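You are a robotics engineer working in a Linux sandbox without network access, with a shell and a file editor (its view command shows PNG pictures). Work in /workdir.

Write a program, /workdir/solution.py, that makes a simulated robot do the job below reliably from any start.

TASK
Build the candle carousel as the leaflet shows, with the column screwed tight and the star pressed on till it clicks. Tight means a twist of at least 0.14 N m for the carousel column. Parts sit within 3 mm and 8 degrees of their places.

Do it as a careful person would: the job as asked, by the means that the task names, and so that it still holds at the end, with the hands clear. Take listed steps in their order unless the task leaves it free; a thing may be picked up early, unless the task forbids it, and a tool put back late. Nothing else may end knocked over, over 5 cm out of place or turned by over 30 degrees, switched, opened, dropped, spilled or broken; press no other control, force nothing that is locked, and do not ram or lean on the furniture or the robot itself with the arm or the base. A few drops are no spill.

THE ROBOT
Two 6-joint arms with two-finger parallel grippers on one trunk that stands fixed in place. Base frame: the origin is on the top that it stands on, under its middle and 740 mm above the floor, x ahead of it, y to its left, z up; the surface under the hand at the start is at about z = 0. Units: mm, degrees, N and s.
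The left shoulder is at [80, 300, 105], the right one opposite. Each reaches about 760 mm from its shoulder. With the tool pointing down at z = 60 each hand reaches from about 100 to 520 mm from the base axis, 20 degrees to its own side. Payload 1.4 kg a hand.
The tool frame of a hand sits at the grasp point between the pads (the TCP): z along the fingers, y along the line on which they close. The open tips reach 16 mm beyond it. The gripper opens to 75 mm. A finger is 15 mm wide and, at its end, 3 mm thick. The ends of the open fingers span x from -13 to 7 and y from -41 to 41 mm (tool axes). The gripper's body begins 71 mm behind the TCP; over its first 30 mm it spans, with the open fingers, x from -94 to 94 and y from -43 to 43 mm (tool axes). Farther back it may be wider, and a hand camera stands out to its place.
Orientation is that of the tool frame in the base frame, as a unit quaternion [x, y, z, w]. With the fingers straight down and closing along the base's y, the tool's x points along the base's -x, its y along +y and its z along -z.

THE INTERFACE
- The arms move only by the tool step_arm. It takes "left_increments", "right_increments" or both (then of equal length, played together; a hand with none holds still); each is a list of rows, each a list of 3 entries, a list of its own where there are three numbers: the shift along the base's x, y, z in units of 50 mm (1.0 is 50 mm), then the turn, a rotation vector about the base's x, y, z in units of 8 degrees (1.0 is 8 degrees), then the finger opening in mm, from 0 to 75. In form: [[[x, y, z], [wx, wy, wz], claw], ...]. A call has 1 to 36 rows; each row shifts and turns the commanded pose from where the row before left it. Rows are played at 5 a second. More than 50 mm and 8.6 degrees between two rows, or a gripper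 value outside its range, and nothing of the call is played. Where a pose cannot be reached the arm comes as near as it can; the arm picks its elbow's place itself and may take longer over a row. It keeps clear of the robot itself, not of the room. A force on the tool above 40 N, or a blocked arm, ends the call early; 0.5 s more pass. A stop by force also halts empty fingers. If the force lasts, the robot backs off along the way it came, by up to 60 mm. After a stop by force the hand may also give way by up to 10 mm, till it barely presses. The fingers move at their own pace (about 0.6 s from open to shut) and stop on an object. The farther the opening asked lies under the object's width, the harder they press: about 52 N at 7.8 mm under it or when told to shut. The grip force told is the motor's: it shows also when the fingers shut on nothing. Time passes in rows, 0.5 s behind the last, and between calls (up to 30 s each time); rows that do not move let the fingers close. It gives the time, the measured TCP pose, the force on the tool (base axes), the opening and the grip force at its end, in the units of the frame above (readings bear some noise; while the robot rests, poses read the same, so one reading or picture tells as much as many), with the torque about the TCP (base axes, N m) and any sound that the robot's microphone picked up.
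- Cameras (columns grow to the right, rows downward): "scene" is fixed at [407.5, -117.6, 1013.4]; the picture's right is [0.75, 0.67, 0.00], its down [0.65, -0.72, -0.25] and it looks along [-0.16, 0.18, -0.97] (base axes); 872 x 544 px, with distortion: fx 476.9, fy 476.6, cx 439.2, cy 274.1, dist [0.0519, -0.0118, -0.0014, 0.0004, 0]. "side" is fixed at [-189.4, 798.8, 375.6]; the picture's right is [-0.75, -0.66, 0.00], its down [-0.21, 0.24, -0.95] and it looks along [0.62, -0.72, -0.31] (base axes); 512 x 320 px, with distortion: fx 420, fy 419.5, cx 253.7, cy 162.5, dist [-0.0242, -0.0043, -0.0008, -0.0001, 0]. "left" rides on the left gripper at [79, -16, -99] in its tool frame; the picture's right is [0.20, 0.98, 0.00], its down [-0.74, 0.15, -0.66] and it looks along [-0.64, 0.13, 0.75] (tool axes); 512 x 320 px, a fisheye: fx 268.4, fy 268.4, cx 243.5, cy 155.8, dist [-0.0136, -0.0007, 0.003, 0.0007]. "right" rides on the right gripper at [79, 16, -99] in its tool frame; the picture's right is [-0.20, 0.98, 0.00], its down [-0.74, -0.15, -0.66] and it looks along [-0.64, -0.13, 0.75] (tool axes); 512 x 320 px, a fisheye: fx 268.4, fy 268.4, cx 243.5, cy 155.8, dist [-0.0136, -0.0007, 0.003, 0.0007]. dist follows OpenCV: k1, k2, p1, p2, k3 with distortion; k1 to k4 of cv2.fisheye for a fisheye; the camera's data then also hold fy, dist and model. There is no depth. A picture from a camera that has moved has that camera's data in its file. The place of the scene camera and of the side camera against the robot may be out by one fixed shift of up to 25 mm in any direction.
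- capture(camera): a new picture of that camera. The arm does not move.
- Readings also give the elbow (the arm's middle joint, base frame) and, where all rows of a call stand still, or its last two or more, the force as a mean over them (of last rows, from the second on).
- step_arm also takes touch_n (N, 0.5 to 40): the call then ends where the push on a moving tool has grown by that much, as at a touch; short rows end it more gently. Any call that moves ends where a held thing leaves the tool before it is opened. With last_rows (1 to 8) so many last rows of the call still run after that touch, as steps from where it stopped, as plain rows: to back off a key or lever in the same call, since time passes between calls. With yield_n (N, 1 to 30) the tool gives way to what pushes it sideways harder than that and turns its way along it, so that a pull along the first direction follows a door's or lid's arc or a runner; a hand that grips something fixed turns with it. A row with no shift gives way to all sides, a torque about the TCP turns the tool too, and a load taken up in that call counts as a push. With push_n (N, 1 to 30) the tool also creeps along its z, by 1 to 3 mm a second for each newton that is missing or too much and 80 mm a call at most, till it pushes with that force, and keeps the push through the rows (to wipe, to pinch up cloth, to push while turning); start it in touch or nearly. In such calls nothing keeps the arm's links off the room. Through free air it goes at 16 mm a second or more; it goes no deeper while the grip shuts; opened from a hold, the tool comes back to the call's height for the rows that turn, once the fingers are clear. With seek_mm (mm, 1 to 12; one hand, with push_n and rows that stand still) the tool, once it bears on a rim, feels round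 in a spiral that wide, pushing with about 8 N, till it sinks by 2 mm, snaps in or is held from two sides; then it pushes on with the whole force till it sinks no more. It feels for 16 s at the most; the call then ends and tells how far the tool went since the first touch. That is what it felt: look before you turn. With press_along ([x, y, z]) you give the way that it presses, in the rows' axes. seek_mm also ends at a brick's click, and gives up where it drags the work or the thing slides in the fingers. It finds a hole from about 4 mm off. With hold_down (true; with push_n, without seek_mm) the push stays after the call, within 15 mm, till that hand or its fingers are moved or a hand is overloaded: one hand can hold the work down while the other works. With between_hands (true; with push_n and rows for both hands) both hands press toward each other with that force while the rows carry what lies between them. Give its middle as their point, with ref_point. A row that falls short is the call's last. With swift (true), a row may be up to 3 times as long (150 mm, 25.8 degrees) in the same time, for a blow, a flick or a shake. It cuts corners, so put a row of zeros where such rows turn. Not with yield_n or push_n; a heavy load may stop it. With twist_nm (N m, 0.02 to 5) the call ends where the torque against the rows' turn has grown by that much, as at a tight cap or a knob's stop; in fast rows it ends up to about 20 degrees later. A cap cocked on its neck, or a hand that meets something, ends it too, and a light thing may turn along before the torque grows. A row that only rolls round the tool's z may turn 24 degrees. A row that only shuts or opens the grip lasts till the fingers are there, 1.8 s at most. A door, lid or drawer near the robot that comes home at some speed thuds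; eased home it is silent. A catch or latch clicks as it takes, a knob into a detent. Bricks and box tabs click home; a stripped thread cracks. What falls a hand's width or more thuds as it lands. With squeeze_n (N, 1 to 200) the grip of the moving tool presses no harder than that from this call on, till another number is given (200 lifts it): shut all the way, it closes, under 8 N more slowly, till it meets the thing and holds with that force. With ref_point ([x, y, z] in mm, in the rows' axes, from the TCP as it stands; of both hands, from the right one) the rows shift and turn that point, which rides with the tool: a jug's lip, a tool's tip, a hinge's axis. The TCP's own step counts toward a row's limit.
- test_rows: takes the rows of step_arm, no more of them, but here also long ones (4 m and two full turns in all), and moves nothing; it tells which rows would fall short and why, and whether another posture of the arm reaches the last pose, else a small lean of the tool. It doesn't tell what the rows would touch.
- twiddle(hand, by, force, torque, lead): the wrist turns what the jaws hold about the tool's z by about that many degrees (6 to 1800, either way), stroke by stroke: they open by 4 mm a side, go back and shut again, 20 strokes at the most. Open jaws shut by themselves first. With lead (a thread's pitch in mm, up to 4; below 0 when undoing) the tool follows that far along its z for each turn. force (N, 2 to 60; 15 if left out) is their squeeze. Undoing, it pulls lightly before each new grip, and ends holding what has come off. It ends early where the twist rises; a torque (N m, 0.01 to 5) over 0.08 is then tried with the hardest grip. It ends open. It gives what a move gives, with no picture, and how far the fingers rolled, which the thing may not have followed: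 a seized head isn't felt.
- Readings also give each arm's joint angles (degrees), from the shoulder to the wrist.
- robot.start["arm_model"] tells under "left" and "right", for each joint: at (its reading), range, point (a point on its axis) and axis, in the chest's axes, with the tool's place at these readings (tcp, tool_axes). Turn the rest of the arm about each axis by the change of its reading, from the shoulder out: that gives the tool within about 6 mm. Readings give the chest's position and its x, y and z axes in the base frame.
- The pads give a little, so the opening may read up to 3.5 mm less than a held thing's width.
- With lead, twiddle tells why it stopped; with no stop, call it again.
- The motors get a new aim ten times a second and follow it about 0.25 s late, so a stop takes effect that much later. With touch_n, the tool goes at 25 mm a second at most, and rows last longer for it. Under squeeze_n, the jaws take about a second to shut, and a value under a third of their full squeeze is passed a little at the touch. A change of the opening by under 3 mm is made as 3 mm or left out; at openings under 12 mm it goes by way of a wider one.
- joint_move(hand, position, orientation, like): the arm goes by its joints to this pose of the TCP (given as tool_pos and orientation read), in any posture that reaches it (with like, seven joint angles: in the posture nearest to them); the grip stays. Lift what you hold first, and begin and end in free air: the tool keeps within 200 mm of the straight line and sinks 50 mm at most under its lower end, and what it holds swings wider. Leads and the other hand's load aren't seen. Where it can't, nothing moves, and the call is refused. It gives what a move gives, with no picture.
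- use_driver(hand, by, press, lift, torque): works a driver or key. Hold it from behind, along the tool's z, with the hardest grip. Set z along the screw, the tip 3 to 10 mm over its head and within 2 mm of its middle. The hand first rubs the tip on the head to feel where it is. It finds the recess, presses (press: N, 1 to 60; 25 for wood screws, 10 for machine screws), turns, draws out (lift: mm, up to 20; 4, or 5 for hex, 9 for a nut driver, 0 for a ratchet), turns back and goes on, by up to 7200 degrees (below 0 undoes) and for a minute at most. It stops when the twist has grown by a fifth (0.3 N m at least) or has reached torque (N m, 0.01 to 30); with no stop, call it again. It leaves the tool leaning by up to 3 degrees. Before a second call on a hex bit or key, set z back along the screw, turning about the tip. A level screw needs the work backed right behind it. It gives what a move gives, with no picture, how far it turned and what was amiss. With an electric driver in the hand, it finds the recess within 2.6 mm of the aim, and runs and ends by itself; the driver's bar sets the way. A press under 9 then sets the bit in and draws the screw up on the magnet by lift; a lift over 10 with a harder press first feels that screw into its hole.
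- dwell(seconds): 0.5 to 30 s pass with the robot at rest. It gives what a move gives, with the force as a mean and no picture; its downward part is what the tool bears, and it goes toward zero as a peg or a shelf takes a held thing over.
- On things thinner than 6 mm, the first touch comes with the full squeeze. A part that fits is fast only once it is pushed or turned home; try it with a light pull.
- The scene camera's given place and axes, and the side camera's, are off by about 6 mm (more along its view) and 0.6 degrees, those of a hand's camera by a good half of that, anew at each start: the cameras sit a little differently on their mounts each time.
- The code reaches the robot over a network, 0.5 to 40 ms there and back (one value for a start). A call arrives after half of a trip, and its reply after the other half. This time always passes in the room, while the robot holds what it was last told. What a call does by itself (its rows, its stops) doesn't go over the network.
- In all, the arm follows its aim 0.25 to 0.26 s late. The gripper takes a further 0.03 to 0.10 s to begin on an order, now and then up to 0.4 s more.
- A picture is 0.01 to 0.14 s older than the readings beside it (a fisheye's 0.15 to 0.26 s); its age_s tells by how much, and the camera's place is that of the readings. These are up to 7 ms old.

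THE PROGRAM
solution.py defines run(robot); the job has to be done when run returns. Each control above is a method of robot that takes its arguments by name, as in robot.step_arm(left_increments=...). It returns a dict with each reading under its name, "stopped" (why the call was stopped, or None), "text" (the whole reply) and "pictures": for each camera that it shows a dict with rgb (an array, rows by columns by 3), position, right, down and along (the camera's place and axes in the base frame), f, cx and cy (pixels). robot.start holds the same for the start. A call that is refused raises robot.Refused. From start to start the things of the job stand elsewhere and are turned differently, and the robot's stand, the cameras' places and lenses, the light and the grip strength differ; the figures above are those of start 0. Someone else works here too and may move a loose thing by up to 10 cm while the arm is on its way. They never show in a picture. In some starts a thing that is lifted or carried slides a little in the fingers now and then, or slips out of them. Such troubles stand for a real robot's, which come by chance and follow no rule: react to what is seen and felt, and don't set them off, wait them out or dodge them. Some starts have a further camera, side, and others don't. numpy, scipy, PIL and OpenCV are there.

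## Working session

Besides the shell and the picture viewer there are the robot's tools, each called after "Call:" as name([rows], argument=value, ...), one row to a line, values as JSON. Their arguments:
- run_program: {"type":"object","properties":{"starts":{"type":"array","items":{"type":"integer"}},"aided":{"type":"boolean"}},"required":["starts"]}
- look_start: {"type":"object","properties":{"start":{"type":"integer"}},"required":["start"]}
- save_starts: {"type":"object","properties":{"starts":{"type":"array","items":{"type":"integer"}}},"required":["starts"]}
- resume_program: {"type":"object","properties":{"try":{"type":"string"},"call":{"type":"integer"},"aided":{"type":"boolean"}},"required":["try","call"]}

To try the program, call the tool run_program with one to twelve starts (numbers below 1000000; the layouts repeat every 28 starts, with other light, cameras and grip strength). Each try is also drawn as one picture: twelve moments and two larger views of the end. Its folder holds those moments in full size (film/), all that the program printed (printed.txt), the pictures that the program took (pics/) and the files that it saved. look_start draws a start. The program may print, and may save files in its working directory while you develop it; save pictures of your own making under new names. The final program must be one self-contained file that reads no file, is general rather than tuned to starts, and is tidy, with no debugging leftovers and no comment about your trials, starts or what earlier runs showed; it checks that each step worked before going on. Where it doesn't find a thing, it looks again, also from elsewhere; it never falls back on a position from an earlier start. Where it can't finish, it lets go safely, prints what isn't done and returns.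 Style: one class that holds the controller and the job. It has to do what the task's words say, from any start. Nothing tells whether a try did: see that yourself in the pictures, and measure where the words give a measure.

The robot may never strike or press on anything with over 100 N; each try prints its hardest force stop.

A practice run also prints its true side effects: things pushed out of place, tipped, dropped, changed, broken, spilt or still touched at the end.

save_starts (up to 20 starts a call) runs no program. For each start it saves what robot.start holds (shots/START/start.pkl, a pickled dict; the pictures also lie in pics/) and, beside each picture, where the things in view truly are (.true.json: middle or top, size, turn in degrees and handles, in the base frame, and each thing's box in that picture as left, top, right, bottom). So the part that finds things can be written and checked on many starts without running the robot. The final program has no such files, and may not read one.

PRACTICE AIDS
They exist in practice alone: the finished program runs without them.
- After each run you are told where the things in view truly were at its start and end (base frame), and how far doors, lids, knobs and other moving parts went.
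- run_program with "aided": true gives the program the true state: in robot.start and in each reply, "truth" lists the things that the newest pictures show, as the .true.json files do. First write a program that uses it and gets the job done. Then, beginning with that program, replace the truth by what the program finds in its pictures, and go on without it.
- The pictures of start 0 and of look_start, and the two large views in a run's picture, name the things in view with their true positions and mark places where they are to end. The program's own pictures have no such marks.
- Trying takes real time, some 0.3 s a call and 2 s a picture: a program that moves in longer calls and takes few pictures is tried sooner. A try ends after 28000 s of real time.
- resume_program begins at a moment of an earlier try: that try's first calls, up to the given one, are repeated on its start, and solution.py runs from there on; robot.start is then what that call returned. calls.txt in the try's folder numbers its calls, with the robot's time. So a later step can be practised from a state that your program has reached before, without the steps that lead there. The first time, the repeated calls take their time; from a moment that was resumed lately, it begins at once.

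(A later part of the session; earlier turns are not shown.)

```bash
cd /workdir && cat src/a_geometry.py src/b_parts.py
```

```text
"""Builds the candle carousel with two soft arms, guided by their cameras.

Every part has an edge model. One Kalman filter holds the poses of the parts, the mounts of the
cameras and the errors of the arms, and every picture updates it. One hand brings a part while the
other watches from the side, so that the part is lined up with its seat before it is lowered.
Units: mm, degrees, N.
"""
from itertools import product
from types import SimpleNamespace as Record

import cv2
import numpy as np
from scipy.sparse.csgraph import dijkstra
from scipy.spatial import ConvexHull, cKDTree
from scipy.spatial.transform import Rotation

RAD = np.pi / 180
UP = np.array([0.0, 0.0, 1.0])


# ---------------------------------------------------------------- rigid motions

def rot(vector):
    """Rotation matrices of rotation vectors."""
    vector = np.asarray(vector, float) * RAD
    if vector.ndim == 1:
        return cv2.Rodrigues(vector)[0]
    return Rotation.from_rotvec(vector.reshape(-1, 3)).as_matrix().reshape(vector.shape + (3,))


def rotvec(R):
    return Rotation.from_matrix(R).as_rotvec() / RAD


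def frame(position=(0, 0, 0), R=np.eye(3)):
    position = np.asarray(position, float)
    T = np.zeros(np.broadcast_shapes(position.shape[:-1], R.shape[:-2]) + (4, 4))
    T[..., :3, :3], T[..., :3, 3], T[..., 3, 3] = R, position, 1
    return T


def turn(angles, axis=UP):
    """Frames turned about an axis through the origin."""
    return frame(R=rot(np.multiply.outer(np.asarray(angles, float), axis)))


def inv(T):
    R = np.swapaxes(T[..., :3, :3], -1, -2)
    return frame(-(R @ T[..., :3, 3:])[..., 0], R)


def carry(T, points):
    """Points of a frame (or of several), given in its parent."""
    points = np.asarray(points, float)
    moved = np.atleast_2d(points) @ np.swapaxes(T[..., :3, :3], -1, -2) + T[..., None, :3, 3]
    return moved[..., 0, :] if points.ndim == 1 else moved


def nudge(T, change):
    """A frame shifted, and turned about its own origin, in its parent's axes."""
    return frame(T[:3, 3] + change[:3], rot(change[3:]) @ T[:3, :3])


def norm(v):
    return np.linalg.norm(v, axis=-1)


def unit(v):
    return v / np.maximum(norm(v), 1e-9)[..., None]


def skew(v):
    return np.array([[0, -v[2], v[1]], [v[2], 0, -v[0]], [-v[1], v[0], 0]])


def angle(axis, a, b):
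    """The angle from a to b about an axis."""
    return np.arctan2(np.cross(a, b) @ axis, np.sum(a * b, -1) - (a @ axis) * (b @ axis)) / RAD


def swing(a, b):
    """The least rotation that turns the direction a into b."""
    normal = np.cross(a, b)
    return rot(unit(normal) * np.arctan2(norm(normal), a @ b) / RAD)


def wrap(angles, period=360):
    return (angles + period / 2) % period - period / 2


def spread(counts):
    """For items cut into so many pieces: each piece's item and its place in it, from 0 to 1."""
    counts = np.maximum(counts, 1).astype(int)
    item = np.repeat(np.arange(len(counts)), counts)
    return item, (np.arange(len(item)) - (np.cumsum(counts) - counts)[item] + 0.5) / counts[item]


def grid(*axes):
    return np.stack(np.meshgrid(*axes, indexing="ij"), -1).reshape(-1, len(axes)).astype(float)


# ---------------------------------------------------------------- shapes and their edges

def shape(lathes=(), plates=(), blocks=(), lines=()):
    """A body of upright turned profiles (x, y, [(r, z), ...]) and plates (outline, thickness).

    Blocks (clouds of corners) only hide what is behind them, and lines (a, b) are only seen.
    """
    cones, rings, skin = [], [], []
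    lines, blocks = [(a, b, (0, 0, 0)) for a, b in lines], list(blocks)
    for x, y, profile in lathes:
        P = np.array(profile, float)
        normals = unit(np.diff(P, axis=0))[:, ::-1] * [1, -1]
        cones += [[x, y, *a, *b, *n] for a, b, n in zip(P, P[1:], normals)]
        corners = unit(np.vstack([normals[:1], normals]) + np.vstack([normals, normals[-1:]]))
        rings += [[x, y, *p, *n] for p, n in zip(P, corners) if p[0] > 0]
        i, t = spread(norm(np.diff(P, axis=0)) / 7 + 0.5)
        r, z = np.vstack([P, P[i] + t[:, None] * (P[i + 1] - P[i])]).T
        i, t = spread(r + 3)
        skin.append(np.c_[x + r[i] * np.cos(2 * np.pi * t), y + r[i] * np.sin(2 * np.pi * t), z[i]])
    for outline, thick in plates:
        P, thick = np.array(outline, float), np.array(thick, float)
        middle = P.mean(0)
        for a, b in zip(P, np.roll(P, -1, 0)):
            out = unit(np.cross(b - a, thick))
            out *= np.sign(out @ (a - middle))
            lines.append((a + thick, b + thick, unit(out + unit(thick))))
            if norm(thick) > 2:
                lines += [(a, b, unit(out - unit(thick))), (a, a + thick, unit(a - middle))]
            corners = np.array([a, b, middle] if len(P) == 10 else P)
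            if len(P) == 10 or (a == P[0]).all():
                blocks.append(np.vstack([corners, corners + thick]))
    lines = np.array(lines, float).reshape(-1, 3, 3)
    i, t = spread(norm(lines[:, 1] - lines[:, 0]) / 7 + 1)
    skin = np.vstack(skin + [lines[:, 0], lines[i, 0] + t[:, None] * (lines[i, 1] - lines[i, 0])])
    bounds = np.vstack([skin] + blocks)
    middle = (bounds.min(0) + bounds.max(0)) / 2
    return Record(cones=np.reshape(cones, (-1, 8)), rings=np.reshape(rings, (-1, 6)), lines=lines,
                  hulls=[np.unique(ConvexHull(b).equations.round(5), axis=0) for b in blocks],
                  skin=skin, middle=middle, radius=norm(bounds - middle).max())


def hidden(body, eye, points):
    """Which points the body hides from the eye (all in the body's frame)."""
    ray = points - eye
    along = np.clip(ray @ (body.middle - eye) / np.sum(ray * ray, 1), 0, 1)
    near = norm(eye + along[:, None] * ray - body.middle) < body.radius
    if not near.any():
        return near
    ray, hit = ray[near], False
    if len(body.cones):
        x, y, r0, z0, r1, z1 = body.cones[:, :6].T
        rise = np.where(abs(z1 - z0) < 0.02, 0.02, z1 - z0)
        slope = (r1 - r0) / rise
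        ex, ey, k0, k1 = eye[0] - x, eye[1] - y, r0 + slope * (eye[2] - z0), slope * ray[:, 2:]
        a = ray[:, :1] ** 2 + ray[:, 1:2] ** 2 - k1 ** 2 + 1e-9
        b = ex * ray[:, :1] + ey * ray[:, 1:2] - k0 * k1
        square = b * b - a * (ex ** 2 + ey ** 2 - k0 ** 2)
        root = np.sqrt(np.maximum(square, 0))
        for t in ((-b - root) / a, (-b + root) / a):
            u = (eye[2] + t * ray[:, 2:] - z0) / rise
            hit = hit | ((square > 0) & (t > 0) & (t < 1) & (u >= 0) & (u <= 1)).any(1)
    for planes in body.hulls:
        speed = ray @ planes[:, :3].T + 1e-9
        t = -(planes[:, :3] @ eye + planes[:, 3]) / speed
        enter, leave = np.where(speed < 0, t, 0).max(1), np.where(speed > 0, t, 1).min(1)
        hit = hit | (np.maximum(enter, 0) < np.minimum(leave, 1))
    near[near] = hit
    return near


def outline(body, eye, step):
    """Points, tangents and outward normals of the body's creases and of its contour from the eye."""
    edges = []
    if len(body.rings):
        i, t = spread(np.maximum(2 * np.pi * body.rings[:, 2] / step, 4))
        x, y, r, z, nr, nz = body.rings[i].T
        c, s = np.cos(2 * np.pi * t), np.sin(2 * np.pi * t)
        edges.append(([x + r * c, y + r * s, z], [-s, c, 0 * s], [nr * c, nr * s, nz]))
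        x, y, r0, z0, r1, z1, nr, nz = body.cones[body.cones[:, 6] > 0.01].T
        ex, ey, dr, dz = eye[0] - x, eye[1] - y, r1 - r0, z1 - z0
        graze = (nr * r0 - nz * (eye[2] - z0)) / nr / (np.hypot(ex, ey) + 1e-6)
        seen = np.flatnonzero(abs(graze) < 1)
        i, t = spread(np.round(np.hypot(dr, dz)[seen] / step))
        i = seen[i]
        for side in (-1, 1):
            bearing = np.arctan2(ey, ex)[i] + side * np.arccos(graze[i])
            c, s, r = np.cos(bearing), np.sin(bearing), r0[i] + t * dr[i]
            edges.append(([x[i] + r * c, y[i] + r * s, z0[i] + t * dz[i]],
                          [dr[i] * c, dr[i] * s, dz[i]], [nr[i] * c, nr[i] * s, nz[i]]))
    if len(body.lines):
        a, b, normal = body.lines.transpose(1, 0, 2)
        i, t = spread(np.round(norm(b - a) / step))
        edges.append(((a[i] + t[:, None] * (b - a)[i]).T, (b - a)[i].T, normal[i].T))
    points, tangents, normals = np.concatenate(edges, axis=2).transpose(0, 2, 1)
    return points, unit(tangents), normals


# ---------------------------------------------------------------- pictures

def project(picture, points):
    """The pixels of points given in the camera's frame."""
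    x, y, z = np.moveaxis(points, -1, 0)
    k = picture["dist"]
    if picture["model"] == "fisheye":
        r = np.hypot(x, y) + 1e-9
        t = np.arctan2(r, z)
        t2 = np.minimum(t * t, 2)
        scale = t * (1 + t2 * (k[0] + t2 * (k[1] + t2 * (k[2] + t2 * k[3])))) / r
        a, b = x * scale, y * scale
    else:
        x, y = x / np.maximum(z, 1), y / np.maximum(z, 1)
        r2 = np.minimum(x * x + y * y, 2)
        scale = 1 + r2 * (k[0] + r2 * (k[1] + r2 * k[4]))
        a = x * scale + 2 * k[2] * x * y + k[3] * (r2 + 2 * x * x)
        b = y * scale + 2 * k[3] * x * y + k[2] * (r2 + 2 * y * y)
    return np.stack([picture["f"] * a + picture["cx"], picture["fy"] * b + picture["cy"]], -1)


def inside(picture, pixels, border=4):
    return ((pixels > border) & (pixels < np.array(picture["rgb"].shape[1::-1]) - border - 1)).all(-1)


def match(image, pixels, normals, reach):
    """For each edge point: how far along its normal the likeliest edge lies, and how clear it is."""
    offsets = np.arange(-np.ceil(2.5 * reach + 1), np.ceil(2.5 * reach + 1) + 0.1, 0.5)
    strip = 0
    for side in (-1, 0, 1):
        spots = (pixels + side * normals[:, ::-1] * [1, -1])[:, None] + offsets[:, None] * normals[:, None]
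        strip = strip + cv2.remap(image, spots.astype(np.float32), None, cv2.INTER_LINEAR,
                                  borderMode=cv2.BORDER_REPLICATE) / 3
    slope = norm(strip[:, 3:] - strip[:, :-3])
    a, b, c = slope[:, :-2], slope[:, 1:-1], slope[:, 2:]
    peak = (b >= a) & (b > c)
    place = offsets[2:-3] + 0.25 + 0.25 * (a - c) / np.minimum(a - 2 * b + c, -1e-6) * peak
    clear = peak * b * b / (b * b + 20 ** 2)
    best = np.arange(len(b)), (clear * b ** 0.3 * np.exp(-0.5 * (place / reach) ** 2)).argmax(1)
    return place[best], clear[best] * np.exp(-0.25 * (place[best] / reach) ** 2)


def edge_maps(image):
    """How clearly each pixel lies on an edge, for twelve directions of its normal."""
    gx, gy = (cv2.Sobel(image, cv2.CV_32F, *order, scale=1 / 8) for order in ((1, 0), (0, 1)))
    xx, yy, xy = (gx * gx).sum(2), (gy * gy).sum(2), (gx * gy).sum(2)
    maps = []
    for direction in np.arange(12) * np.pi / 12:
        c, s = float(np.cos(direction)), float(np.sin(direction))
        across = c * c * xx + s * s * yy + 2 * c * s * xy
        maps.append(cv2.GaussianBlur((across / (xx + yy + 1e-3)) ** 5 * across / (across + 64), (0, 0), 1.3))
    return np.array(maps)


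def paints(rgb):
    """Which pixels have the colour of which material; brass is told from wood by the picture's own wood."""
    hue, tint, light = cv2.split(cv2.cvtColor(cv2.GaussianBlur(rgb.astype(np.float32) / 255, (0, 0), 0.7), cv2.COLOR_RGB2HSV))
    blue = (abs(hue - 220) < 28) & (tint > 0.25) & (light > 0.12)
    warm = (abs(hue - 40) < 25) & (tint > 0.25) & (light > 0.15)
    dull = warm & (tint < 0.62)
    yellower, deeper = (hue - np.median(hue[dull]), tint - np.median(tint[dull])) if dull.any() else (hue, tint)
    wood = (yellower < 6) & (abs(deeper - 0.03) < 0.19) | (yellower < -1) & (deeper < 0.33)
    wood &= cv2.morphologyEx(blue.astype(np.uint8), cv2.MORPH_CLOSE, np.ones((31, 31))) == 0
    pale = (tint < 0.25) * np.clip(light * 2.5, 0, 1)
    return {"blue": blue * 1.0, "silver": pale, "paper": np.maximum(pale * light, warm & ~wood),
            "brass": np.maximum(warm * np.where(wood, 0.15, 1), pale * np.clip(5 * light - 3.7, 0, 0.8)),
            "green": (abs(hue - 150) < 35) * (tint > 0.2) * 1.0, "red": (abs(wrap(hue + 3)) < 13) * (tint > 0.55) * 1.0}


def sample(image, pixels, beyond):
    """The image's values at pixels, and a given value beyond its border."""
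    u, v = np.moveaxis(pixels + 1.5, -1, 0).astype(int)
    return np.pad(image, 1, constant_values=beyond)[v.clip(0, len(image) + 1), u.clip(0, image.shape[1] + 1)]


def peaks(ratings, places, count, apart):
    """The indices of the best ratings whose places lie apart."""
    ratings, found = ratings.copy(), []
    while len(found) < count and np.isfinite(ratings).any():
        found.append(ratings.argmax())
        ratings[norm(places - places[found[-1]]) < apart] = -np.inf
    return found


# ---------------------------------------------------------------- the arms

def chain(arm, q):
    """How far each of the six links has moved from its place at zero angles."""
    q = np.asarray(q, float)[..., None, None] * RAD
    R = np.eye(3) + np.sin(q) * arm.skews + (1 - np.cos(q)) * arm.skews @ arm.skews
    links = frame(arm.points - (R @ arm.points[..., None])[..., 0], R)
    for i in range(1, 6):
        links[..., i, :, :] = links[..., i - 1, :, :] @ links[..., i, :, :]
    return links


def forward(arm, q):
    """The tool's pose, and a point on each joint's axis and its direction."""
    links = chain(arm, q)
    R = links[..., :3, :3]
    return (links[..., 5, :, :] @ arm.tool, (R @ arm.points[..., None])[..., 0] + links[..., :3, 3],
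            (R @ arm.axes[..., None])[..., 0])


def inverse(arm, T):
    """The joint angles of tool poses, elbow up; the elbow's is out of range where they are too far."""
    P, A = arm.points, arm.axes

    def turned(joint, angles, v):
        return (rot(angles[..., None] * A[joint]) @ v[..., None])[..., 0]

    centre = P[5] + A[5] * ((P[4] - P[5]) @ A[5])
    motion = T @ inv(arm.tool)
    wrist = carry(motion, centre) - P[0]
    q0 = angle(A[0], np.array([1.0, 0, 0]), wrist)
    roll = turned(0, -q0, motion[..., :3, :3] @ A[5])
    q4 = np.arccos(np.clip(roll @ A[5], -1, 1)) / RAD
    pitch = angle(A[1], turned(4, q4, A[5]), roll)
    span = turned(0, -q0, wrist) + P[0] - P[1] - turned(1, pitch, centre - P[3])
    upper, lower = P[2] - P[1], P[3] - P[2]
    cosine = (norm(span) ** 2 - upper @ upper - lower @ lower) / (2 * norm(upper) * norm(lower))
    q2 = np.arccos(np.clip(cosine, -1, 1)) / RAD - angle(A[1], upper, lower)
    q1 = angle(A[1], upper + turned(2, q2, lower), span)
    across = turned(4, -q4, turned(1, -pitch, turned(0, -q0, motion[..., :3, :3] @ A[4])))
    return np.stack([q0, q1, np.where(cosine < 0.95, q2, -90), wrap(pitch - q1 - q2), q4,
                     angle(A[5], A[4], across)], -1)


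def jacobian(arm, q, point):
    """How a point riding with the tool shifts and turns for one degree of each joint."""
    _, points, axes = forward(arm, q)
    return np.vstack([np.cross(axes, point - points).T * RAD, axes.T])


def loads(arm, q):
    """Roughly the torques (N m) that the arm's weight puts on its joints."""
    tool, points, axes = forward(arm, q)
    masses = ((1, 1.3, points[..., 1:3, :].mean(-2)), (2, 1.0, points[..., 2:4, :].mean(-2)),
              (3, 0.5, points[..., 4, :]), (5, 0.9, carry(tool, (-40, 0, -110))))
    return sum((np.arange(6) <= link) * np.sum(np.cross(UP, at[..., None, :] - points) * axes, -1) * mass / 102
               for link, mass, at in masses)


def arm_from(model, chest):
    """An arm's geometry at zero angles, in the base frame."""
    real = [0, 1, 3, 4, 5, 6]
    u, _, v = np.linalg.svd(np.transpose(model["tool_axes"]))
    axes = unit(np.array(model["axis"])[real])
    arm = Record(points=np.array(model["point"])[real] + chest, axes=axes,
                 skews=np.array([skew(a) for a in axes]), tool=frame(np.add(model["tcp"], chest), u @ v))
    tool, points, axes = forward(arm, -np.array(model["at"])[real])
    return Record(points=points, axes=axes, skews=np.array([skew(a) for a in axes]), tool=tool,
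                  limits=np.minimum(np.array(model["range"], float)[real].T, (180, 180, 154, 180, 180, 180)))


# ---------------------------------------------------------------- the hand

FINGER_EDGES = (((5.2, 0.42, 16.37), (6.44, 2.53, 14.89), (6.67, 7.37, -12.56), (6.74, 24.85, -54.47),
                 (6.51, 24.97, -61.84), (6.1, 4.5, -61.61)),
                ((4.98, 0.56, 16.05), (6.5, 2.47, 14.92), (6.24, 7.46, -11.51), (6.06, 23.16, -48.85),
                 (4.49, 24.98, -62.42)))
FINGER_BACKS = (((-9.49, 0.07, 13.43), (-53.83, 2.3, -45)), ((-6.83, 0.3, 14.69), (-56.31, 2.09, -45)))
FINGER_BALLS = np.array([(x, y, z, r) for xs, y, z, r in (
    ((3, -4), 1.5, 12.5, 3.8), ((1.5, -10), 2.5, 3, 5.5), ((0, -10, -20), 3.5, -8, 7), ((-2, -16, -31), 6, -22, 9),
    ((-4, -24, -44), 9, -38, 12), ((-7, -30, -52, -72), 12, -60, 15)) for x in xs])
PALM_BALLS = np.array([(x, y, -88, 24) for x in (-74, -44, -14) for y in (-27, 0, 27)]
                      + [(-44, 0, -125, 35), (-44, 0, -166, 36)])
CAMERA_BALLS = np.array([(82, 16, -102, 14), (58, 14, -106, 8), (38, 12, -108, 8), (18, 10, -110, 8)])
MOUNTS = {"left": frame((79, -16.25, -99.7), rot((-34.33, -27.97, 74.69))),
          "right": frame((78.8, 16.25, -98.8), rot((-29.51, -36.21, 96.8)))}
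PAD = np.array([0.0, 0.0, 12.0])
FRICTION = np.array([0.3, 0.75, 0.65, 0.6, 0.4, 0.4])
SCATTER = np.array([0.15, 0.22, 0.28, 0.22, 0.16, 0.16])
BACKLASH = np.array([0.17, 0.09, 0.1, 0.12, 0.15, 0.15])


def gripper(side, opening):
    """The fingers and the palm, with the edges that the hand's own camera sees of them."""
    lines, blocks = [], [grid((-94, 8), (-48, 48), (-61, -101)), grid((-76, -12), (-32, 32), (-101, -200))]
    for sign, edge, back in zip((side, -side), FINGER_EDGES, FINGER_BACKS):
        def placed(points):
            return (np.array(points) + (0, opening / 2, 0)) * (1, sign, 1)
        lines += zip(placed(edge), placed(edge[1:]))
        if sign != side or opening > 44:
            lines += zip(placed([edge[0], back[0]]), placed(back))
        waist = grid((7.5, -31), (-0.7, 8.5), (-12,))
        blocks += [placed(np.vstack([waist, grid((7.5, -9.5), (-0.7, 3.5), (17,))])),
                   placed(np.vstack([waist, grid((7.5, -82), (0, 26), (-72,)), grid((7.5, -62), (26,), (-50,))]))]
    return shape(blocks=blocks, lines=lines)


def pointing(azimuth, tilt):
    """The tool pointing down, then tilted forward, then turned to an azimuth."""
    return turn(azimuth) @ turn(180 - np.asarray(tilt), (0, 1, 0))


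# ---------------------------------------------------------------- the things

def polar(radius, bearing):
    return radius * np.cos(bearing * RAD), radius * np.sin(bearing * RAD)


def tube(outer, height):
    return 0, 0, [(4.3, 0), (outer, 0), (outer, height), (4.3, height), (4.3, 0)]


def slab(x, y, thick):
    return [(-x, -y, 0), (x, -y, 0), (x, y, 0), (-x, y, 0)], (0, 0, thick)


def vane(bearing):
    R = rot((0, 0, bearing)) @ rot((25, 0, 0))
    corners = np.array([(9, -3, 0), (56, -13, 0), (62, 0, 0), (56, 13, 0), (9, 3, 0)])
    return corners @ R.T + (0, 0, 6.6), 0.8 * R[:, 2]


def kind(paint, body, period=15, hold=None, width=None, rests=(0,)):
    """period: the turn after which it looks the same (15 for round things); hold: the lowest height that a
    finger may take; width: between the pads; rests: the tilts in which it can lie, the likeliest first."""
    return Record(paint=paint, body=body, period=period, hold=hold, width=width, rests=rests)


def unspun(kind, T, like):
    """The pose T of a thing, turned about its own axis as near to another pose as its symmetry allows."""
    spin = angle(T[:3, 2], T[:3, 0], like[:3, 0])
    return T @ turn(spin if kind.period == 15 else spin - wrap(spin, kind.period))


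CUPS = [polar(62, bearing) for bearing in (45, 135, 225, 315)]
STAR = [(x, -2.2, 30.7 + z) for k in range(10) for z, x in [polar(7.6 if k % 2 else 17.3, 36 * k)]]
MAT = [(np.sign(x) * 376 + x, np.sign(y) * 126 + y, 0)
       for x, y in (polar(24, corner + part) for corner in (0, 90, 180, 270) for part in (1, 30, 60, 89))]
CLEAR, FAINT = 0.4, 0.3  # shares of a thing's edges that are seen where it is
HOLES = (-66, -22, 22, 66)
NOWHERE = frame((0, 0, -9000))
KINDS = {
    "mat": kind("blue", shape(plates=[(np.add(MAT, (0, 0, 7.5)), (0, 0, 0.5))]), 180),
    "dish": kind("brass", shape(
        [(0, 0, [(0, 0), (79.6, 0), (86.1, 13.2), (82.9, 13.2), (79, 8.1), (18, 8.1), (15, 14.1), (3.9, 14.1),
                 (3.9, 25), (2.9, 26), (0, 26)])]
        + [(x, y, [(11.4, 8.2), (11.4, 26.2), (9.6, 26.2), (8, 23.9), (8, 8.1)]) for x, y in CUPS]), 90),
    "leaflet": kind("paper", shape(plates=[([(-210, -96, 0), (210, -96, 0), (210, 59, 265), (-210, 59, 265)], (0, -0.5, 0.3))]), 360),
    "rack": kind("brass", shape(
        [(x, 0, [(14, 4.4), (14, 20), (9.8, 20), (9.8, 4.4)]) for x in HOLES], [slab(85, 24, 4.4)]), 180),
    "candle": kind("red", shape(
        [(0, 0, [(0, 0), (7.5, 0), (7.5, 68), (2.5, 76), (0, 76)])]), hold=46, width=15, rests=(0, 90)),
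    "wheel": kind("brass", shape([tube(10, 24)], [vane(45 * k) for k in range(8)]), 45, hold=12, width=20),
    "yoke": kind("brass", shape(
        [tube(11, 20)] + [(x, 0, [(4.7, 3.1), (4.7, 17.7), (2.1, 17.7), (2.1, 27.7), (0.8, 29), (0, 29)]) for x in (-50, 50)],
        [slab(56, 6, 3.1)]), 180, hold=6.5, width=22, rests=(0, 90)),
    "column": kind("brass", shape(
        [(0, 0, [(0, 0), (14, 0), (14, 14), (7.7, 22.7), (7.7, 49.7), (12.5, 56.3), (12.5, 87.5), (8.7, 95.6),
                 (8.7, 100), (3.8, 100), (3.8, 176.3), (2.2, 178), (0, 178)])]), hold=72, width=25, rests=(0, 91)),
    "star": kind("brass", shape(
        [(0, 0, [(4, 0), (9, 0), (9, 14), (3.6, 23), (0, 23)])], [(STAR, (0, 4.4, 0))]),
        180, hold=2, width=18, rests=(100, 0)),
    "bell": kind("silver", shape(
        [(0, 0, [(0, 0), (19, 0), (15.2, 9.5), (7, 14), (7, 24), (2.5, 24), (2.5, 5)])]), hold=15, width=14, rests=(0, 117)),
    "collar": kind("green", shape([tube(9, 22)]), hold=7, width=18, rests=(0, 90)),
}
TILTS = np.array([-90.0, -78, -66, -20, -10, 0, 10, 20, 28, 35, 42, 50, 58, 66, 74, 82, 90])


def grips(kind):
    """Tool poses in a part's frame, with the pads on its axis, by tilt and by azimuth."""
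    drop = np.maximum(6.5 * np.sin(TILTS * RAD), -7.5 * np.sin(TILTS * RAD)) + 4 * np.cos(TILTS * RAD)
    return (frame(np.outer(kind.hold + drop, UP))[:, None] @ pointing(np.arange(0, 360, 15)[None], TILTS[:, None])
            @ frame(-PAD))


def seat_on(host, poses, entry, mouth=0.0, tilts=(-20, 25, 90)):
    """Where a part belongs on its host: any of some poses. entry: how far it is lowered from the first touch;
    mouth: how high in the part that touch is; tilts: the least, the best and the greatest of the hand."""
    costs = np.where((TILTS >= tilts[0]) & (TILTS <= tilts[2]), ((TILTS - tilts[1]) / 35) ** 2, np.inf)
    return Record(host=host, poses=np.reshape(poses, (-1, 4, 4)), entry=entry, mouth=mouth, above=entry + mouth + 13,
                  tilt_costs=costs)
```

```bash
cd /workdir && cat src/c_see.py
```

```text
class CarouselBuilder:
    """The controller and the job."""

    def __init__(self, robot):
        self.robot = robot
        self.covariance = np.zeros((0, 0))
        self.things, self.fastened, self.heard = [], [], 0
        self.hands = self.left, self.right = self.add_hand("left"), self.add_hand("right")
        self.read(robot.start)
        for hand in self.hands:
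            hand.aim = forward(hand.arm, hand.q)[0]
        picture = robot.start["pictures"]["scene"]
        u, _, v = np.linalg.svd(np.transpose([picture["right"], picture["down"], picture["along"]]))
        self.scene = self.add_node("scene", None, frame(picture["position"], u @ v), (15, 15, 15, 0.6, 0.6, 0.6))
        self.mat, self.dish, self.leaflet, self.rack = map(self.add_thing, ("mat", "dish", "leaflet", "rack"))
        self.candles = [self.add_thing("candle", self.rack, frame((x, 0, 4.6))) for x in HOLES]
        self.wheel, self.yoke, self.column, self.star, *self.bells, self.collar = map(
            self.add_thing, ("wheel", "yoke", "column", "star", "bell", "bell", "collar"))

    # ------------------------------------------------------------ what is believed

    def add_states(self, spreads):
        count = len(self.covariance)
        self.covariance = np.pad(self.covariance, (0, len(spreads)))
        slots = np.arange(count, len(self.covariance))
        self.covariance[slots, slots] = np.square(spreads)
        return slots

    def add_node(self, name, parent, local, spreads, kind=None):
        """A frame that hangs on a parent frame, with an uncertain pose."""
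        return Record(name=name, parent=parent, local=local, slots=self.add_states(spreads), kind=kind, arm=None)

    def add_hand(self, name):
        """An arm: its base and tool frames, and its joints' offsets, sag and backlash are uncertain."""
        start = self.robot.start
        arm = arm_from(start["arm_model"][name], np.array(start["chest position"]))
        base = self.add_node(name + " base", None, np.eye(4), np.ones(6))
        self.loosen(base, (3, 3, 3, 0.4, 0.4, 0.4), arm.points[0], afresh=True)
        hand = self.add_node(name + " hand", base, np.eye(4), (1, 1, 1, 1, 1, 1))
        hand.arm, hand.side, hand.sign = arm, name, np.sign(arm.points[0, 1])
        hand.errors = np.zeros((3, 6))
        hand.error_slots = self.add_states(np.r_[np.full(6, 2.0), np.full(6, 0.25), BACKLASH])
        hand.eye = self.add_node(name, hand, MOUNTS[name], (4, 4, 4, 0.35, 0.35, 0.35))
        hand.lag = np.c_[np.zeros((6, 2)), FRICTION]
        hand.lag_doubt = np.tile(np.diag(np.square((0.5, 0.15, 0.15))), (6, 1, 1))
        hand.q, hand.held, hand.opening, hand.refused = None, None, 75.0, []
        return hand

    def add_thing(self, kind, parent=None, local=NOWHERE):
        """lost: its place is not known; seat: where it is to be mounted."""
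        number = sum(thing.kind is KINDS[kind] for thing in self.things)
        thing = self.add_node(f"{kind} {number + 1}" if number else kind, parent, local, (1, 1, 0.3, 1, 1, 1), KINDS[kind])
        thing.lost, thing.seat, thing.attempts = parent is None, None, 0
        self.things.append(thing)
        return thing

    def loosen(self, node, spreads, pivot=None, afresh=False):
        """Adds to the uncertainty of a node's pose, turning about a pivot in its parent's frame."""
        lever = np.eye(6)
        if pivot is not None:
            lever[:3, 3:] = skew(pivot - node.local[:3, 3]) * RAD
        if afresh:
            self.covariance[node.slots] = self.covariance[:, node.slots] = 0
        self.covariance[np.ix_(node.slots, node.slots)] += lever * np.square(spreads) @ lever.T

    def locate(self, node, change):
        """A node's pose after a change of the state, and the twist that each state gives it."""
        if node is None:
            return np.eye(4), np.zeros((6, len(change)))
        T, twists = self.locate(node.parent, change)
        if node.arm:
            offset, sag, play = node.errors + change[node.error_slots].reshape(3, 6)
            tool, points, axes = forward(node.arm, node.q + offset + sag * node.loads + play)
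            axes = axes @ T[:3, :3].T
            joints = np.vstack([np.cross(carry(T, points), axes).T * RAD, axes.T])
            twists[:, node.error_slots] = np.hstack([joints, joints * node.loads, joints])
            T = T @ tool
        R = T[:3, :3]
        T = T @ nudge(node.local, change[node.slots])
        twists[:3, node.slots[:3]] = twists[3:, node.slots[3:]] = R
        twists[:3, node.slots[3:]] = skew(T[:3, 3]) @ R * RAD
        return T, twists

    def pose(self, node):
        return self.locate(node, np.zeros(len(self.covariance)))[0]

    def attach(self, thing, parent, pose):
        thing.parent, thing.local = parent, inv(self.pose(parent)) @ pose

    def rides_on(self, thing, node):
        return thing is not None and (thing is node or self.rides_on(thing.parent, node))

    def read(self, reply):
        """Takes over the arms' readings. A joint that has moved may have taken up its backlash anew."""
        for hand in self.hands:
            q = np.delete(reply[hand.side + "_joint angles"], 2)
            tool = forward(hand.arm, q)[0]
            R = Rotation.from_quat(reply[hand.side + "_orientation"]).as_matrix()
            miss = np.r_[reply[hand.side + "_tool_pos"] - tool[:3, 3], rotvec(R @ tool[:3, :3].T)]
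            J = jacobian(hand.arm, q, tool[:3, 3])
            q = q + np.linalg.solve(J.T @ J + 3 * np.eye(6), J.T @ miss)
            if hand.q is not None:
                kept, slots = np.exp(-abs(q - hand.q) / 1.0), hand.error_slots[12:]
                hand.errors[2] *= kept
                self.covariance[slots] *= kept[:, None]
                self.covariance[:, slots] *= kept
                self.covariance[slots, slots] += (1 - kept ** 2) * BACKLASH ** 2
            hand.q, hand.loads = q, loads(hand.arm, q)
            hand.gap, hand.force = reply[hand.side + "_opening"], np.array(reply[hand.side + "_contact_force"])
            hand.torque = np.array(reply[hand.side + "_torque"])
        return reply

    # ------------------------------------------------------------ seeing

    def view(self, eye, picture=None):
        picture = picture or self.robot.capture(camera=eye.name)["pictures"][eye.name]
        image = cv2.GaussianBlur(255 * (picture["rgb"].astype(np.float32) / 255) ** 0.8, (0, 0), 0.6)
        return Record(eye=eye, picture=picture, image=image, maps=None, open=np.ones(image.shape[:2], bool),
                      grippers={hand.name: gripper(-hand.sign, hand.gap) for hand in self.hands})

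    def screens(self, view, change):
        """The bodies that can hide others, each with its node and pose."""
        return [(node, node.kind.body if node.kind else view.grippers[node.name], self.locate(node, change)[0])
                for node in [*self.hands, *self.things]
                if node is not self.mat and (node.kind or view.eye is not self.scene)]

    def edges(self, view, camera, node, T, screens, spacing=3.0):
        """The points and tangents of a node's edges that the camera should see when it is at T."""
        body = node.kind.body if node.kind else view.grippers[node.name]
        eye = carry(inv(T), camera[:3, 3])
        distance = max(norm(eye - body.middle), 60)
        points, tangents, normals = outline(body, eye, spacing * distance / view.picture["f"])
        local = carry(inv(camera) @ T, points)
        pixels = project(view.picture, local)
        seen = inside(view.picture, pixels) & sample(view.open, pixels, False) & (local[:, 2] > 0.45 * norm(local))
        probes = points + 0.12 * normals
        for other, screen, at in [(None, body, T)] + [s for s in screens if s[0] is not node] if node.kind else []:
            M = inv(at) @ T
            seen[seen] = ~hidden(screen, carry(M, eye), carry(M, probes[seen]))
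        return carry(T, points[seen]), tangents[seen] @ T[:3, :3].T

    @staticmethod
    def imaged(view, camera, points, tangents):
        """The pixels and normals of edge points, and how the pixels follow the points."""
        local = carry(inv(camera), points)
        pixels = project(view.picture, local[:, None] + np.vstack([np.zeros(3), 0.01 * camera[:3, :3]]))
        flow = (pixels[:, 1:] - pixels[:, :1]) / 0.01
        return pixels[:, 0], unit(np.einsum("nk,nkj->nj", tangents, flow))[:, ::-1] * [1, -1], flow

    def refine(self, views, nodes, change=None, reach=6.0, rounds=6):
        """Fits the state to the edges in the views; it changes nothing."""
        prior = np.linalg.inv(self.covariance)
        change = np.zeros(len(prior)) if change is None else change.copy()
        edges, reaches = {}, {}
        for step in range(rounds):
            information, pull, tally = prior.copy(), -prior @ change, {node.name: np.zeros(2) for node in nodes}
            placed = {node.name: self.locate(node, change) for node in nodes}
            for view in views:
                camera, camera_twists = self.locate(view.eye, change)
                screens = self.screens(view, change) if step in (0, rounds - 3) else None
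                for node in nodes:
                    key, (T, twists) = (view.eye.name, node.name), placed[node.name]
                    if screens is not None:
                        points, tangents = self.edges(view, camera, node, T, screens)
                        edges[key] = carry(inv(T), points), tangents @ T[:3, :3]
                    if len(edges[key][0]) < 6:
                        continue
                    points, twists = carry(T, edges[key][0]), twists - camera_twists
                    pixels, normals, flow = self.imaged(view, camera, points, edges[key][1] @ T[:3, :3].T)
                    slope = np.einsum("nkj,nj->nk", flow, normals)
                    J = np.c_[slope, np.cross(points, slope) * RAD]
                    doubt = np.sqrt(np.mean(np.sum(J @ (twists @ self.covariance @ twists.T) * J, 1)))
                    within = reaches.setdefault(key, np.clip(2 * doubt, 1.5, reach)) ** max(1 - step / (rounds - 2), 0)
                    offset, clear = match(view.image, pixels, normals, within)
                    weight = clear / (1 + (offset / 0.6 / within) ** 2) / (1.2 * within ** 2) / (1 + clear.sum() / 150)
                    information += twists.T @ (J.T * weight @ J) @ twists
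                    pull += twists.T @ (J.T @ (weight * offset))
                    tally[node.name] += clear @ (abs(offset) < 0.9), len(offset)
            change += np.linalg.solve(information, pull)
        return Record(change=change, information=information, surprise=change @ prior @ change,
                      scores={name: hits / max(count, 20) for name, (hits, count) in tally.items()},
                      counts={name: count for name, (_, count) in tally.items()})

    def accept(self, fit):
        for hand in self.hands:
            hand.errors += fit.change[hand.error_slots].reshape(3, 6)
        for node in [self.scene, *self.things] + [n for hand in self.hands for n in (hand, hand.parent, hand.eye)]:
            node.local = nudge(node.local, fit.change[node.slots])
        covariance = np.linalg.inv(fit.information)
        self.covariance = (covariance + covariance.T) / 2

    def scan(self, view, node, T, changes, pivot=None, screens=()):
        """How well the picture's edges bear out each small change of a node's pose T."""
        if view.maps is None:
            view.maps = edge_maps(view.image)
        camera = self.pose(view.eye)
        points, tangents = self.edges(view, camera, node, T, screens)
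        if len(points) < 12:
            return np.zeros(len(changes))
        chosen = np.linspace(0, len(points) - 1, min(len(points), 90)).astype(int)
        pixels, normals, flow = self.imaged(view, camera, points[chosen], tangents[chosen])
        levers = points[chosen] - (T[:3, 3] if pivot is None else pivot)
        flow = np.concatenate([flow, np.cross(levers[:, :, None], flow, axis=1) * RAD], 1).astype(np.float32)
        u, v = ((changes.astype(np.float32) @ flow[..., k].T + (pixels[:, k] + 0.5).astype(np.float32)).astype(np.int32)
                for k in (0, 1))
        direction = np.round(np.arctan2(normals[:, 1], normals[:, 0]) / np.pi * 12).astype(int) % 12
        _, height, width = view.maps.shape
        return view.maps[direction, v.clip(0, height - 1), u.clip(0, width - 1)].mean(1)

    def regain(self, views, node, spreads, pivot, axes=np.eye(3)):
        """Searches round a node's pose, turning it about a pivot of its own, and returns the best fit."""
        dice, still = np.random.default_rng(0), np.zeros(len(self.covariance))
        screens, poses = [self.screens(view, still) for view in views], [self.pose(node)]
        for count, scale, kept in ((40000, 1, 8), (4000, 0.3, 5), (2000, 0.1, 3)):
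            rated = []
            for T in poses:
                changes = ((dice.normal(size=(count, 6)) * spreads * scale).reshape(-1, 3) @ axes.T).reshape(-1, 6)
                changes[0], at = 0, carry(T, pivot)
                ratings = sum(self.scan(view, node, T, changes, at, hiding) for view, hiding in zip(views, screens))
                rated += [(ratings[i], nudge(frame(at), changes[i]) @ frame(-at) @ T)
                          for i in peaks(ratings, changes, kept if scale == 1 else 1, 7)]
            poses = [T for _, T in sorted(rated, key=lambda entry: -entry[0])[:kept]]
        fits = []
        for moved in inv(self.pose(node.parent)) @ np.array(poses):
            moved = unspun(node.kind, moved, node.local)
            change = still.copy()
            change[node.slots] = np.r_[moved[:3, 3] - node.local[:3, 3], rotvec(moved[:3, :3] @ node.local[:3, :3].T)]
            fits.append(self.refine(views, [node], change, 3.0, 7))
        return max(fits, key=lambda fit: fit.scores[node.name])

    def observe(self, views, *wanted):
        """Updates the state from the wanted things and those around them; tells which wanted ones are amiss.

        The last one has to be in view; the others count only if they are.
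        """
        eyes = np.array([self.pose(view.eye)[:3, 3] for view in views])
        nodes = list(wanted)
        for thing in self.things:
            near = norm(eyes - self.pose(thing)[:3, 3]).min() < 380
            if thing not in wanted and (near or thing is self.mat) and thing is not self.leaflet and not thing.lost:
                nodes.append(thing)
            if thing.parent is None:
                self.loosen(thing, (0.1, 0.1, 0.01, 0.01, 0.01, 0.05))
        fit = self.refine(views, nodes)
        built = [node.name for node in nodes if self.rides_on(node, self.dish) and node is not wanted[-1]]
        firm = sum((fit.scores[name] - 0.36) * fit.counts[name] for name in built) > 0
        seen = [node for node in nodes if fit.scores[node.name] > (0.2 if firm and node.name in built else CLEAR)]
        amiss = [node for node in wanted if node not in seen and (fit.counts[node.name] > 60 or node is wanted[-1])]
        if any(fit.counts[node.name] for node in nodes if node not in seen):
            fit = self.refine(views, seen, fit.change, 2.0, 4)
        self.accept(fit)
        return amiss
```

```bash
cd /workdir && cat src/d_move.py
```

```text
    # ------------------------------------------------------------ room to move

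    def angles(self, hand, T):
        """The joint readings at which the hand is truly at T."""
        offset, sag, play = hand.errors
        q = inverse(hand.arm, inv(hand.parent.local) @ T @ inv(hand.local)) - offset - play
        return q - sag * loads(hand.arm, q)

    def balls(self, hand, q, opening=None, load=None):
        """Balls that cover the arm, the hand and its load (a thing and its pose in the hand)."""
        opening = hand.gap if opening is None else opening
        offset, sag, _ = hand.errors
        tool, points, axes = forward(hand.arm, q + offset + sag * loads(hand.arm, q))
        finger = FINGER_BALLS + (0, opening / 2, 0, 0)
        own = [finger, finger * (1, -1, 1, 1), PALM_BALLS, CAMERA_BALLS * (1, -hand.sign, 1, 1)]
        if load is not None:
            skin = carry(load[1], load[0].kind.body.skin)
            own.append(np.c_[skin, np.ones(len(skin))][::len(skin) // 40 + 1])
        own = np.vstack(own)
        links = [points[..., a, :] + t * (points[..., a + 1, :] - points[..., a, :])
                 for a, t in [(0, 0), *product((1, 2), (0, 0.2, 0.4, 0.6, 0.8)), (3, 0), (3, 1)]]
        centres = np.concatenate([carry(tool @ hand.local, own[:, :3]), np.stack(links, -2)], -2)
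        return carry(hand.parent.local, centres), np.r_[own[:, 3], np.full(len(links), 43.0)]

    def other(self, hand):
        return self.right if hand is self.left else self.left

    def load(self, hand):
        return hand.held and (hand.held, hand.held.local)

    def surroundings(self, hand, without=(), other_at=None):
        """What a hand has to keep clear of: the things, the mast and the other arm at some angles."""
        skins = [carry(self.pose(thing), thing.kind.body.skin) for thing in self.things
                 if thing.parent not in self.hands and thing is not self.mat and thing not in without]
        other = self.other(hand)
        centres, radii = self.balls(other, np.atleast_2d(other.q if other_at is None else other_at), 75, self.load(other))
        kept = (radii > 11) | (np.arange(len(radii)) % 8 == 0)
        robot = np.c_[centres[:, kept].reshape(-1, 3), np.tile(radii[kept], len(centres)) + 18]
        return Record(tree=cKDTree(np.vstack(skins)), robot=robot, mat=inv(self.pose(self.mat)))

    @staticmethod
    def room(around, centres, radii):
        """The distance of each ball from the things and the robot, and from the table or the mat."""
        things = around.tree.query(centres, distance_upper_bound=85)[0]
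        mast = norm(centres[..., :2]) - 55
        flat = centres.reshape(-1, 3)
        squares = np.sum(flat ** 2, 1)[:, None] - 2 * flat @ around.robot[:, :3].T + np.sum(around.robot[:, :3] ** 2, 1)
        robot = (np.sqrt(abs(squares)) - around.robot[:, 3]).min(1).reshape(things.shape)
        beyond = abs(carry(around.mat, centres) - (0, 0, 4)) - (400, 150, 4)
        ground = np.minimum(centres[..., 2], norm(np.maximum(beyond, 0)) + np.minimum(beyond.max(-1), 0))
        return np.minimum(np.minimum(things, robot), mast) - radii, ground - radii

    def clearance(self, hand, q, around, opening=None, load=None, low=False):
        """The least room round the arm at some angles. With low, the fingers may all but touch the table."""
        centres, radii = self.balls(hand, q, opening, load)
        things, ground = self.room(around, centres[:, :-13], radii[:-13])
        elbow = self.room(around, centres[:, -10:], radii[-10:])[0]
        own = norm(centres[:, :-13, None] - centres[:, None, -13:-8]).min(2) - radii[:-13] - 55
        ground = ground * np.where(low & (radii[:-13] < 10), 4, 1)
        return np.min([things.min(1), ground.min(1), elbow.min(1), own.min(1)], 0)

    @staticmethod
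    def slack(hand, q):
        """How far the joints are from their limits, and from postures that the robot has refused."""
        limits = np.minimum(q - hand.arm.limits[0], hand.arm.limits[1] - q).min(-1)
        return np.min([limits] + [abs(q - posture).max(-1) - 6 for posture in hand.refused], 0)

    def strain(self, hand, poses, around, opening=None, load=None, low=False, wish=14.0):
        """The cost of each row of tool poses: infinite if one is out of reach or touches something."""
        q = self.angles(hand, poses)
        slack = self.slack(hand, q).min(-1)
        costs, fit = np.full(slack.shape, np.inf), slack > 3.5
        if fit.any():
            room = self.clearance(hand, q[fit].reshape(-1, 6), around, opening, load, low).reshape(fit.sum(), -1).min(1)
            wrist = np.sum(((q[fit][:, 0, 4:] - (90, 0)) / (45, 130)) ** 2, 1)
            costs[fit] = np.where(room > 2.5, np.maximum(1 - room / wish, 0) ** 2 * 6 + 8 / slack[fit] + wrist, np.inf)
        return costs

    def way(self, hand, a, b, step):
        """Angles from a to b, so close that no part of the hand goes more than a step between them."""
        moved = norm(np.diff(self.balls(hand, np.linspace(a, b, 4))[0], axis=0)).sum(0).max()
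        return np.linspace(a, b, int(max(moved / step, abs(b - a).max() / 6)) + 2)

    def waypoints(self, hand, ends):
        """Joint angles worth passing: drawn back or lifted from either end, folded up, and strewn between."""
        dice = np.random.default_rng(0)
        lift, back = grid((0, 35, 80, 140), (0, 45, 100))[1:].T
        drawn = frame(np.outer(lift, UP)) @ forward(hand.arm, ends)[0][:, None] @ frame(-np.outer(back, UP))
        folded = np.c_[np.linspace(*ends[:, 0], 3), np.tile(self.folded(hand)[1:], (3, 1))]
        between = ends[0] + dice.uniform(-0.5, 1.5, (130, 1)).clip(0, 1) * (ends[1] - ends[0])
        strewn = between + dice.uniform(0.2, 1.2, (130, 1)) * dice.normal((0, -22, -4, 6, 0, 0), (14, 20, 16, 18, 6, 10), (130, 6))
        points = np.vstack([inverse(hand.arm, drawn).reshape(-1, 6), folded, strewn])
        return points[self.slack(hand, points) > 4]

    def route(self, hand, goal):
        """Corners of a free way in joint space from where the hand is to a goal, if there is one."""
        around, load, ends = self.surroundings(hand), self.load(hand), np.array([hand.q, goal])
        tight, tips = self.clearance(hand, ends, around, load=load), forward(hand.arm, ends)[0][:, :3, 3]

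        def clear(q, margin):
            away = norm(forward(hand.arm, q)[0][:, None, :3, 3] - tips)
            return self.clearance(hand, q, around, load=load) > np.minimum((tight - 2 + margin / 150 * away).min(1), margin)

        points = self.waypoints(hand, ends)
        for margin in (22, 10):
            nodes = np.vstack([ends, points[clear(points, margin)]])
            lengths, passed = norm((nodes[:, None] - nodes) * (6, 6, 5, 3, 2, 1)) + 25, set()
            for _ in range(150):
                before, path = dijkstra(lengths, indices=1, return_predecessors=True)[1], [0]
                while path[-1] > 1 or len(path) == 1:
                    path.append(before[path[-1]])
                if path[-1] < 0:
                    break
                for a, b in zip(path, path[1:]):
                    if (a, b) not in passed and not all(
                            clear(self.way(hand, nodes[a], nodes[b], step), margin).all() for step in (60, 10)):
                        lengths[a, b] = lengths[b, a] = np.inf
                        break
                    passed.add((a, b))
                else:
                    return nodes[path]
        return None

    # ------------------------------------------------------------ moving

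    def play(self, hand, commands, **options):
        """Sends commanded joint angles as rows; returns why it stopped, if it did."""
        rows = []
        for T in forward(hand.arm, np.array(commands))[0]:
            shift, spin = T[:3, 3] - hand.aim[:3, 3], rotvec(T[:3, :3] @ hand.aim[:3, :3].T)
            count = int(max(norm(shift) / 48, norm(spin) / 8.4)) + 1
            rows += [[(shift / count / 50).tolist(), (spin / count / 8).tolist(), float(hand.opening)]] * count
            hand.aim = T
        for first in range(0, len(rows), 36):
            reply = self.read(self.robot.step_arm(**{hand.side + "_increments": rows[first:first + 36]}, **options))
            self.heard += reply["text"].lower().count("click")
            if reply["stopped"] or any("out of reach" in key for key in reply):
                hand.aim = forward(hand.arm, hand.q)[0]
                return reply["stopped"] or "out of reach"
        return None

    def follow(self, hand, path, extra=0.0, free=True, **options):
        """Takes the joints along a path, leading each by its sag and friction, and then lets the lead go."""
        start, path = hand.q, np.array([hand.q, *path])
        offset, sag, friction = hand.lag.T
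        rests = path - offset - sag * loads(hand.arm, path)
        heading, commands = np.zeros(6), []
        for step, rest in zip(np.diff(path, axis=0), rests[1:]):
            heading = np.where(abs(step) > 0.01, np.sign(step), heading)
            if not commands:
                commands.append(rests[0] + heading * friction * 0.8)
            commands.append(rest + heading * (friction + extra))
        stopped = self.play(hand, np.clip(commands + [commands[-1], rests[-1]], *hand.arm.limits), **options)
        miss = hand.q - path[-1]
        if stopped == "out of reach" and abs(miss).max() > 1.5:
            hand.refused.append(path[-1])
        if free and (stopped not in (None, "out of reach") or abs(miss).max() > 4):
            raise RuntimeError(f"the {hand.name} was held up: {stopped}")
        if free and not stopped:
            self.learn_lag(hand, path[-1] - start, heading, miss - heading * extra)
        return stopped

    @staticmethod
    def learn_lag(hand, moved, heading, miss):
        """Updates each joint's offset, sag and friction from how far it came to rest off its aim."""
        hand.lag_doubt[:, 0, 0] += min(0.008 * norm(moved), 0.3) ** 2 + 0.05 ** 2
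        hand.lag_doubt[:, 2, 2] += min(0.002 * norm(moved), 0.05) ** 2
        H = np.c_[np.ones(6), hand.loads, -heading]
        PH = np.einsum("jab,jb->ja", hand.lag_doubt, H)
        gain = PH / (np.sum(PH * H, 1) + SCATTER ** 2)[:, None] * (abs(moved) > 0.3)[:, None]
        hand.lag += gain * miss.clip(-1.2, 1.2)[:, None]
        hand.lag_doubt -= gain[:, :, None] * PH[:, None]
        hand.lag[:, 0] += 0.4 * miss * (heading == 0)

    def travel(self, hand, goal):
        """Goes round everything to some joint angles."""
        if abs(goal - hand.q).max() < 1.5:
            return
        corners, path = self.route(hand, goal), []
        if corners is None:
            raise RuntimeError(f"no free way for the {hand.name}")
        for a, b in zip(corners, corners[1:]):
            t = np.linspace(0, 1, len(self.way(hand, a, b, 32)) + 1)[1:, None]
            path += list(a + (b - a) * (t - np.sin(2 * np.pi * t) / 9))
        self.follow(hand, path)

    def slide(self, hand, T, step=8.0, **options):
        """Takes the hand straight to a pose."""
        start = self.pose(hand)
        change = np.r_[T[:3, 3] - start[:3, 3], rotvec(T[:3, :3] @ start[:3, :3].T)]
        count = int(max(norm(change[:3]) / step, norm(change[3:]) / 5)) + 2
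        path = self.angles(hand, np.array([nudge(start, change * t) for t in np.linspace(0, 1, count + 1)[1:]]))
        if self.slack(hand, path[-1]) < 0:
            raise RuntimeError(f"out of the {hand.name}'s reach")
        return self.follow(hand, path, **options)

    def trim(self, hand, goal, point, weights, tries=8):
        """Steps single joints till the weighted error of a point in the hand is under 1 in every row.

        A joint moves in jumps and sticks again a little off its aim, so as few are moved as will do.
        Returns whether it had to move.
        """
        extra, choices = np.zeros(6), grid(*[(0, 1)] * 6)[1:]
        for attempt in range(tries):
            J = weights @ jacobian(hand.arm, hand.q, carry(forward(hand.arm, hand.q)[0], point))
            error = J @ (goal - hand.q)
            if abs(error).max() < 1:
                return attempt > 0
            used = J * choices[:, None]
            across = np.swapaxes(used, 1, 2)
            steps = np.linalg.solve(across @ used + 0.05 * np.eye(6), (across @ error)[..., None])[..., 0]
            steps = np.sign(steps) * np.maximum(abs(steps), 0.32) * choices
            costs = np.sum((error - steps @ J.T) ** 2, 1) + 0.4 * choices @ np.sum((J * SCATTER) ** 2, 0)
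            step, before = steps[costs.argmin()], hand.q
            self.follow(hand, before + np.outer((1 / 2, 1), step), extra)
            extra = np.where((step != 0) & ((hand.q - before) * np.sign(step) < 0.1), extra + 0.12, 0)
        return True

    def grip(self, hand, opening, **options):
        hand.opening = opening
        rows = [[[0, 0, 0], [0, 0, 0], float(opening)]] * (1 if opening else 4)
        self.read(self.robot.step_arm(**{hand.side + "_increments": rows}, **options))

    @staticmethod
    def folded(hand, outward=15):
        return np.array([outward * hand.sign * np.sign(hand.arm.axes[0, 2]), -42, 100, 70, 90, 0])

    def park(self, hand, outward=15):
        """Folds an arm up and turns it away from the work."""
        self.travel(hand, self.folded(hand, outward))

    def watch(self, hand, target, distances, elevations, across=None, worker_at=None, without=()):
        """Brings a hand's camera to a place with a free view of a point, if so wished across a direction.

        Tells whether there is such a place.
        """
        towards = target - hand.arm.points[0]
        bearing = np.arctan2(towards[1], towards[0]) / RAD
        distance, elevation, azimuth = grid(distances, elevations, bearing + np.arange(-75, 76, 15)).T
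        sights = (turn(azimuth) @ turn(elevation, (0, 1, 0)))[:, :3, 0]
        poses = pointing(azimuth + 8 * hand.sign, 60 - elevation)
        poses[:, :3, 3] = target - distance[:, None] * sights - poses[:, :3, :3] @ hand.eye.local[:3, 3]
        costs = self.strain(hand, poses[:, None], self.surroundings(hand, other_at=worker_at), load=self.load(hand), wish=35)
        around = self.surroundings(hand, without, worker_at)
        around.robot = around.robot[around.robot[:, 3] > 29] - (0, 0, 0, 18)
        rays = target - sights[:, None] * np.arange(25, 200, 8)[:, None]
        costs += np.maximum(12 - self.room(around, rays, 0)[0].min(1), 0) / 2
        costs += abs(distance - distances[0]) / 50 + abs(elevation - elevations[0]) / 25
        if across is not None:
            costs += 6 * (unit(sights[:, :2]) @ unit(across[:2])) ** 2
        for index in np.argsort(costs)[:min(np.isfinite(costs).sum(), 12):3]:
            goal = self.angles(hand, poses[index])
            if self.route(hand, goal) is not None:
                self.travel(hand, goal)
                return True
        return False
```

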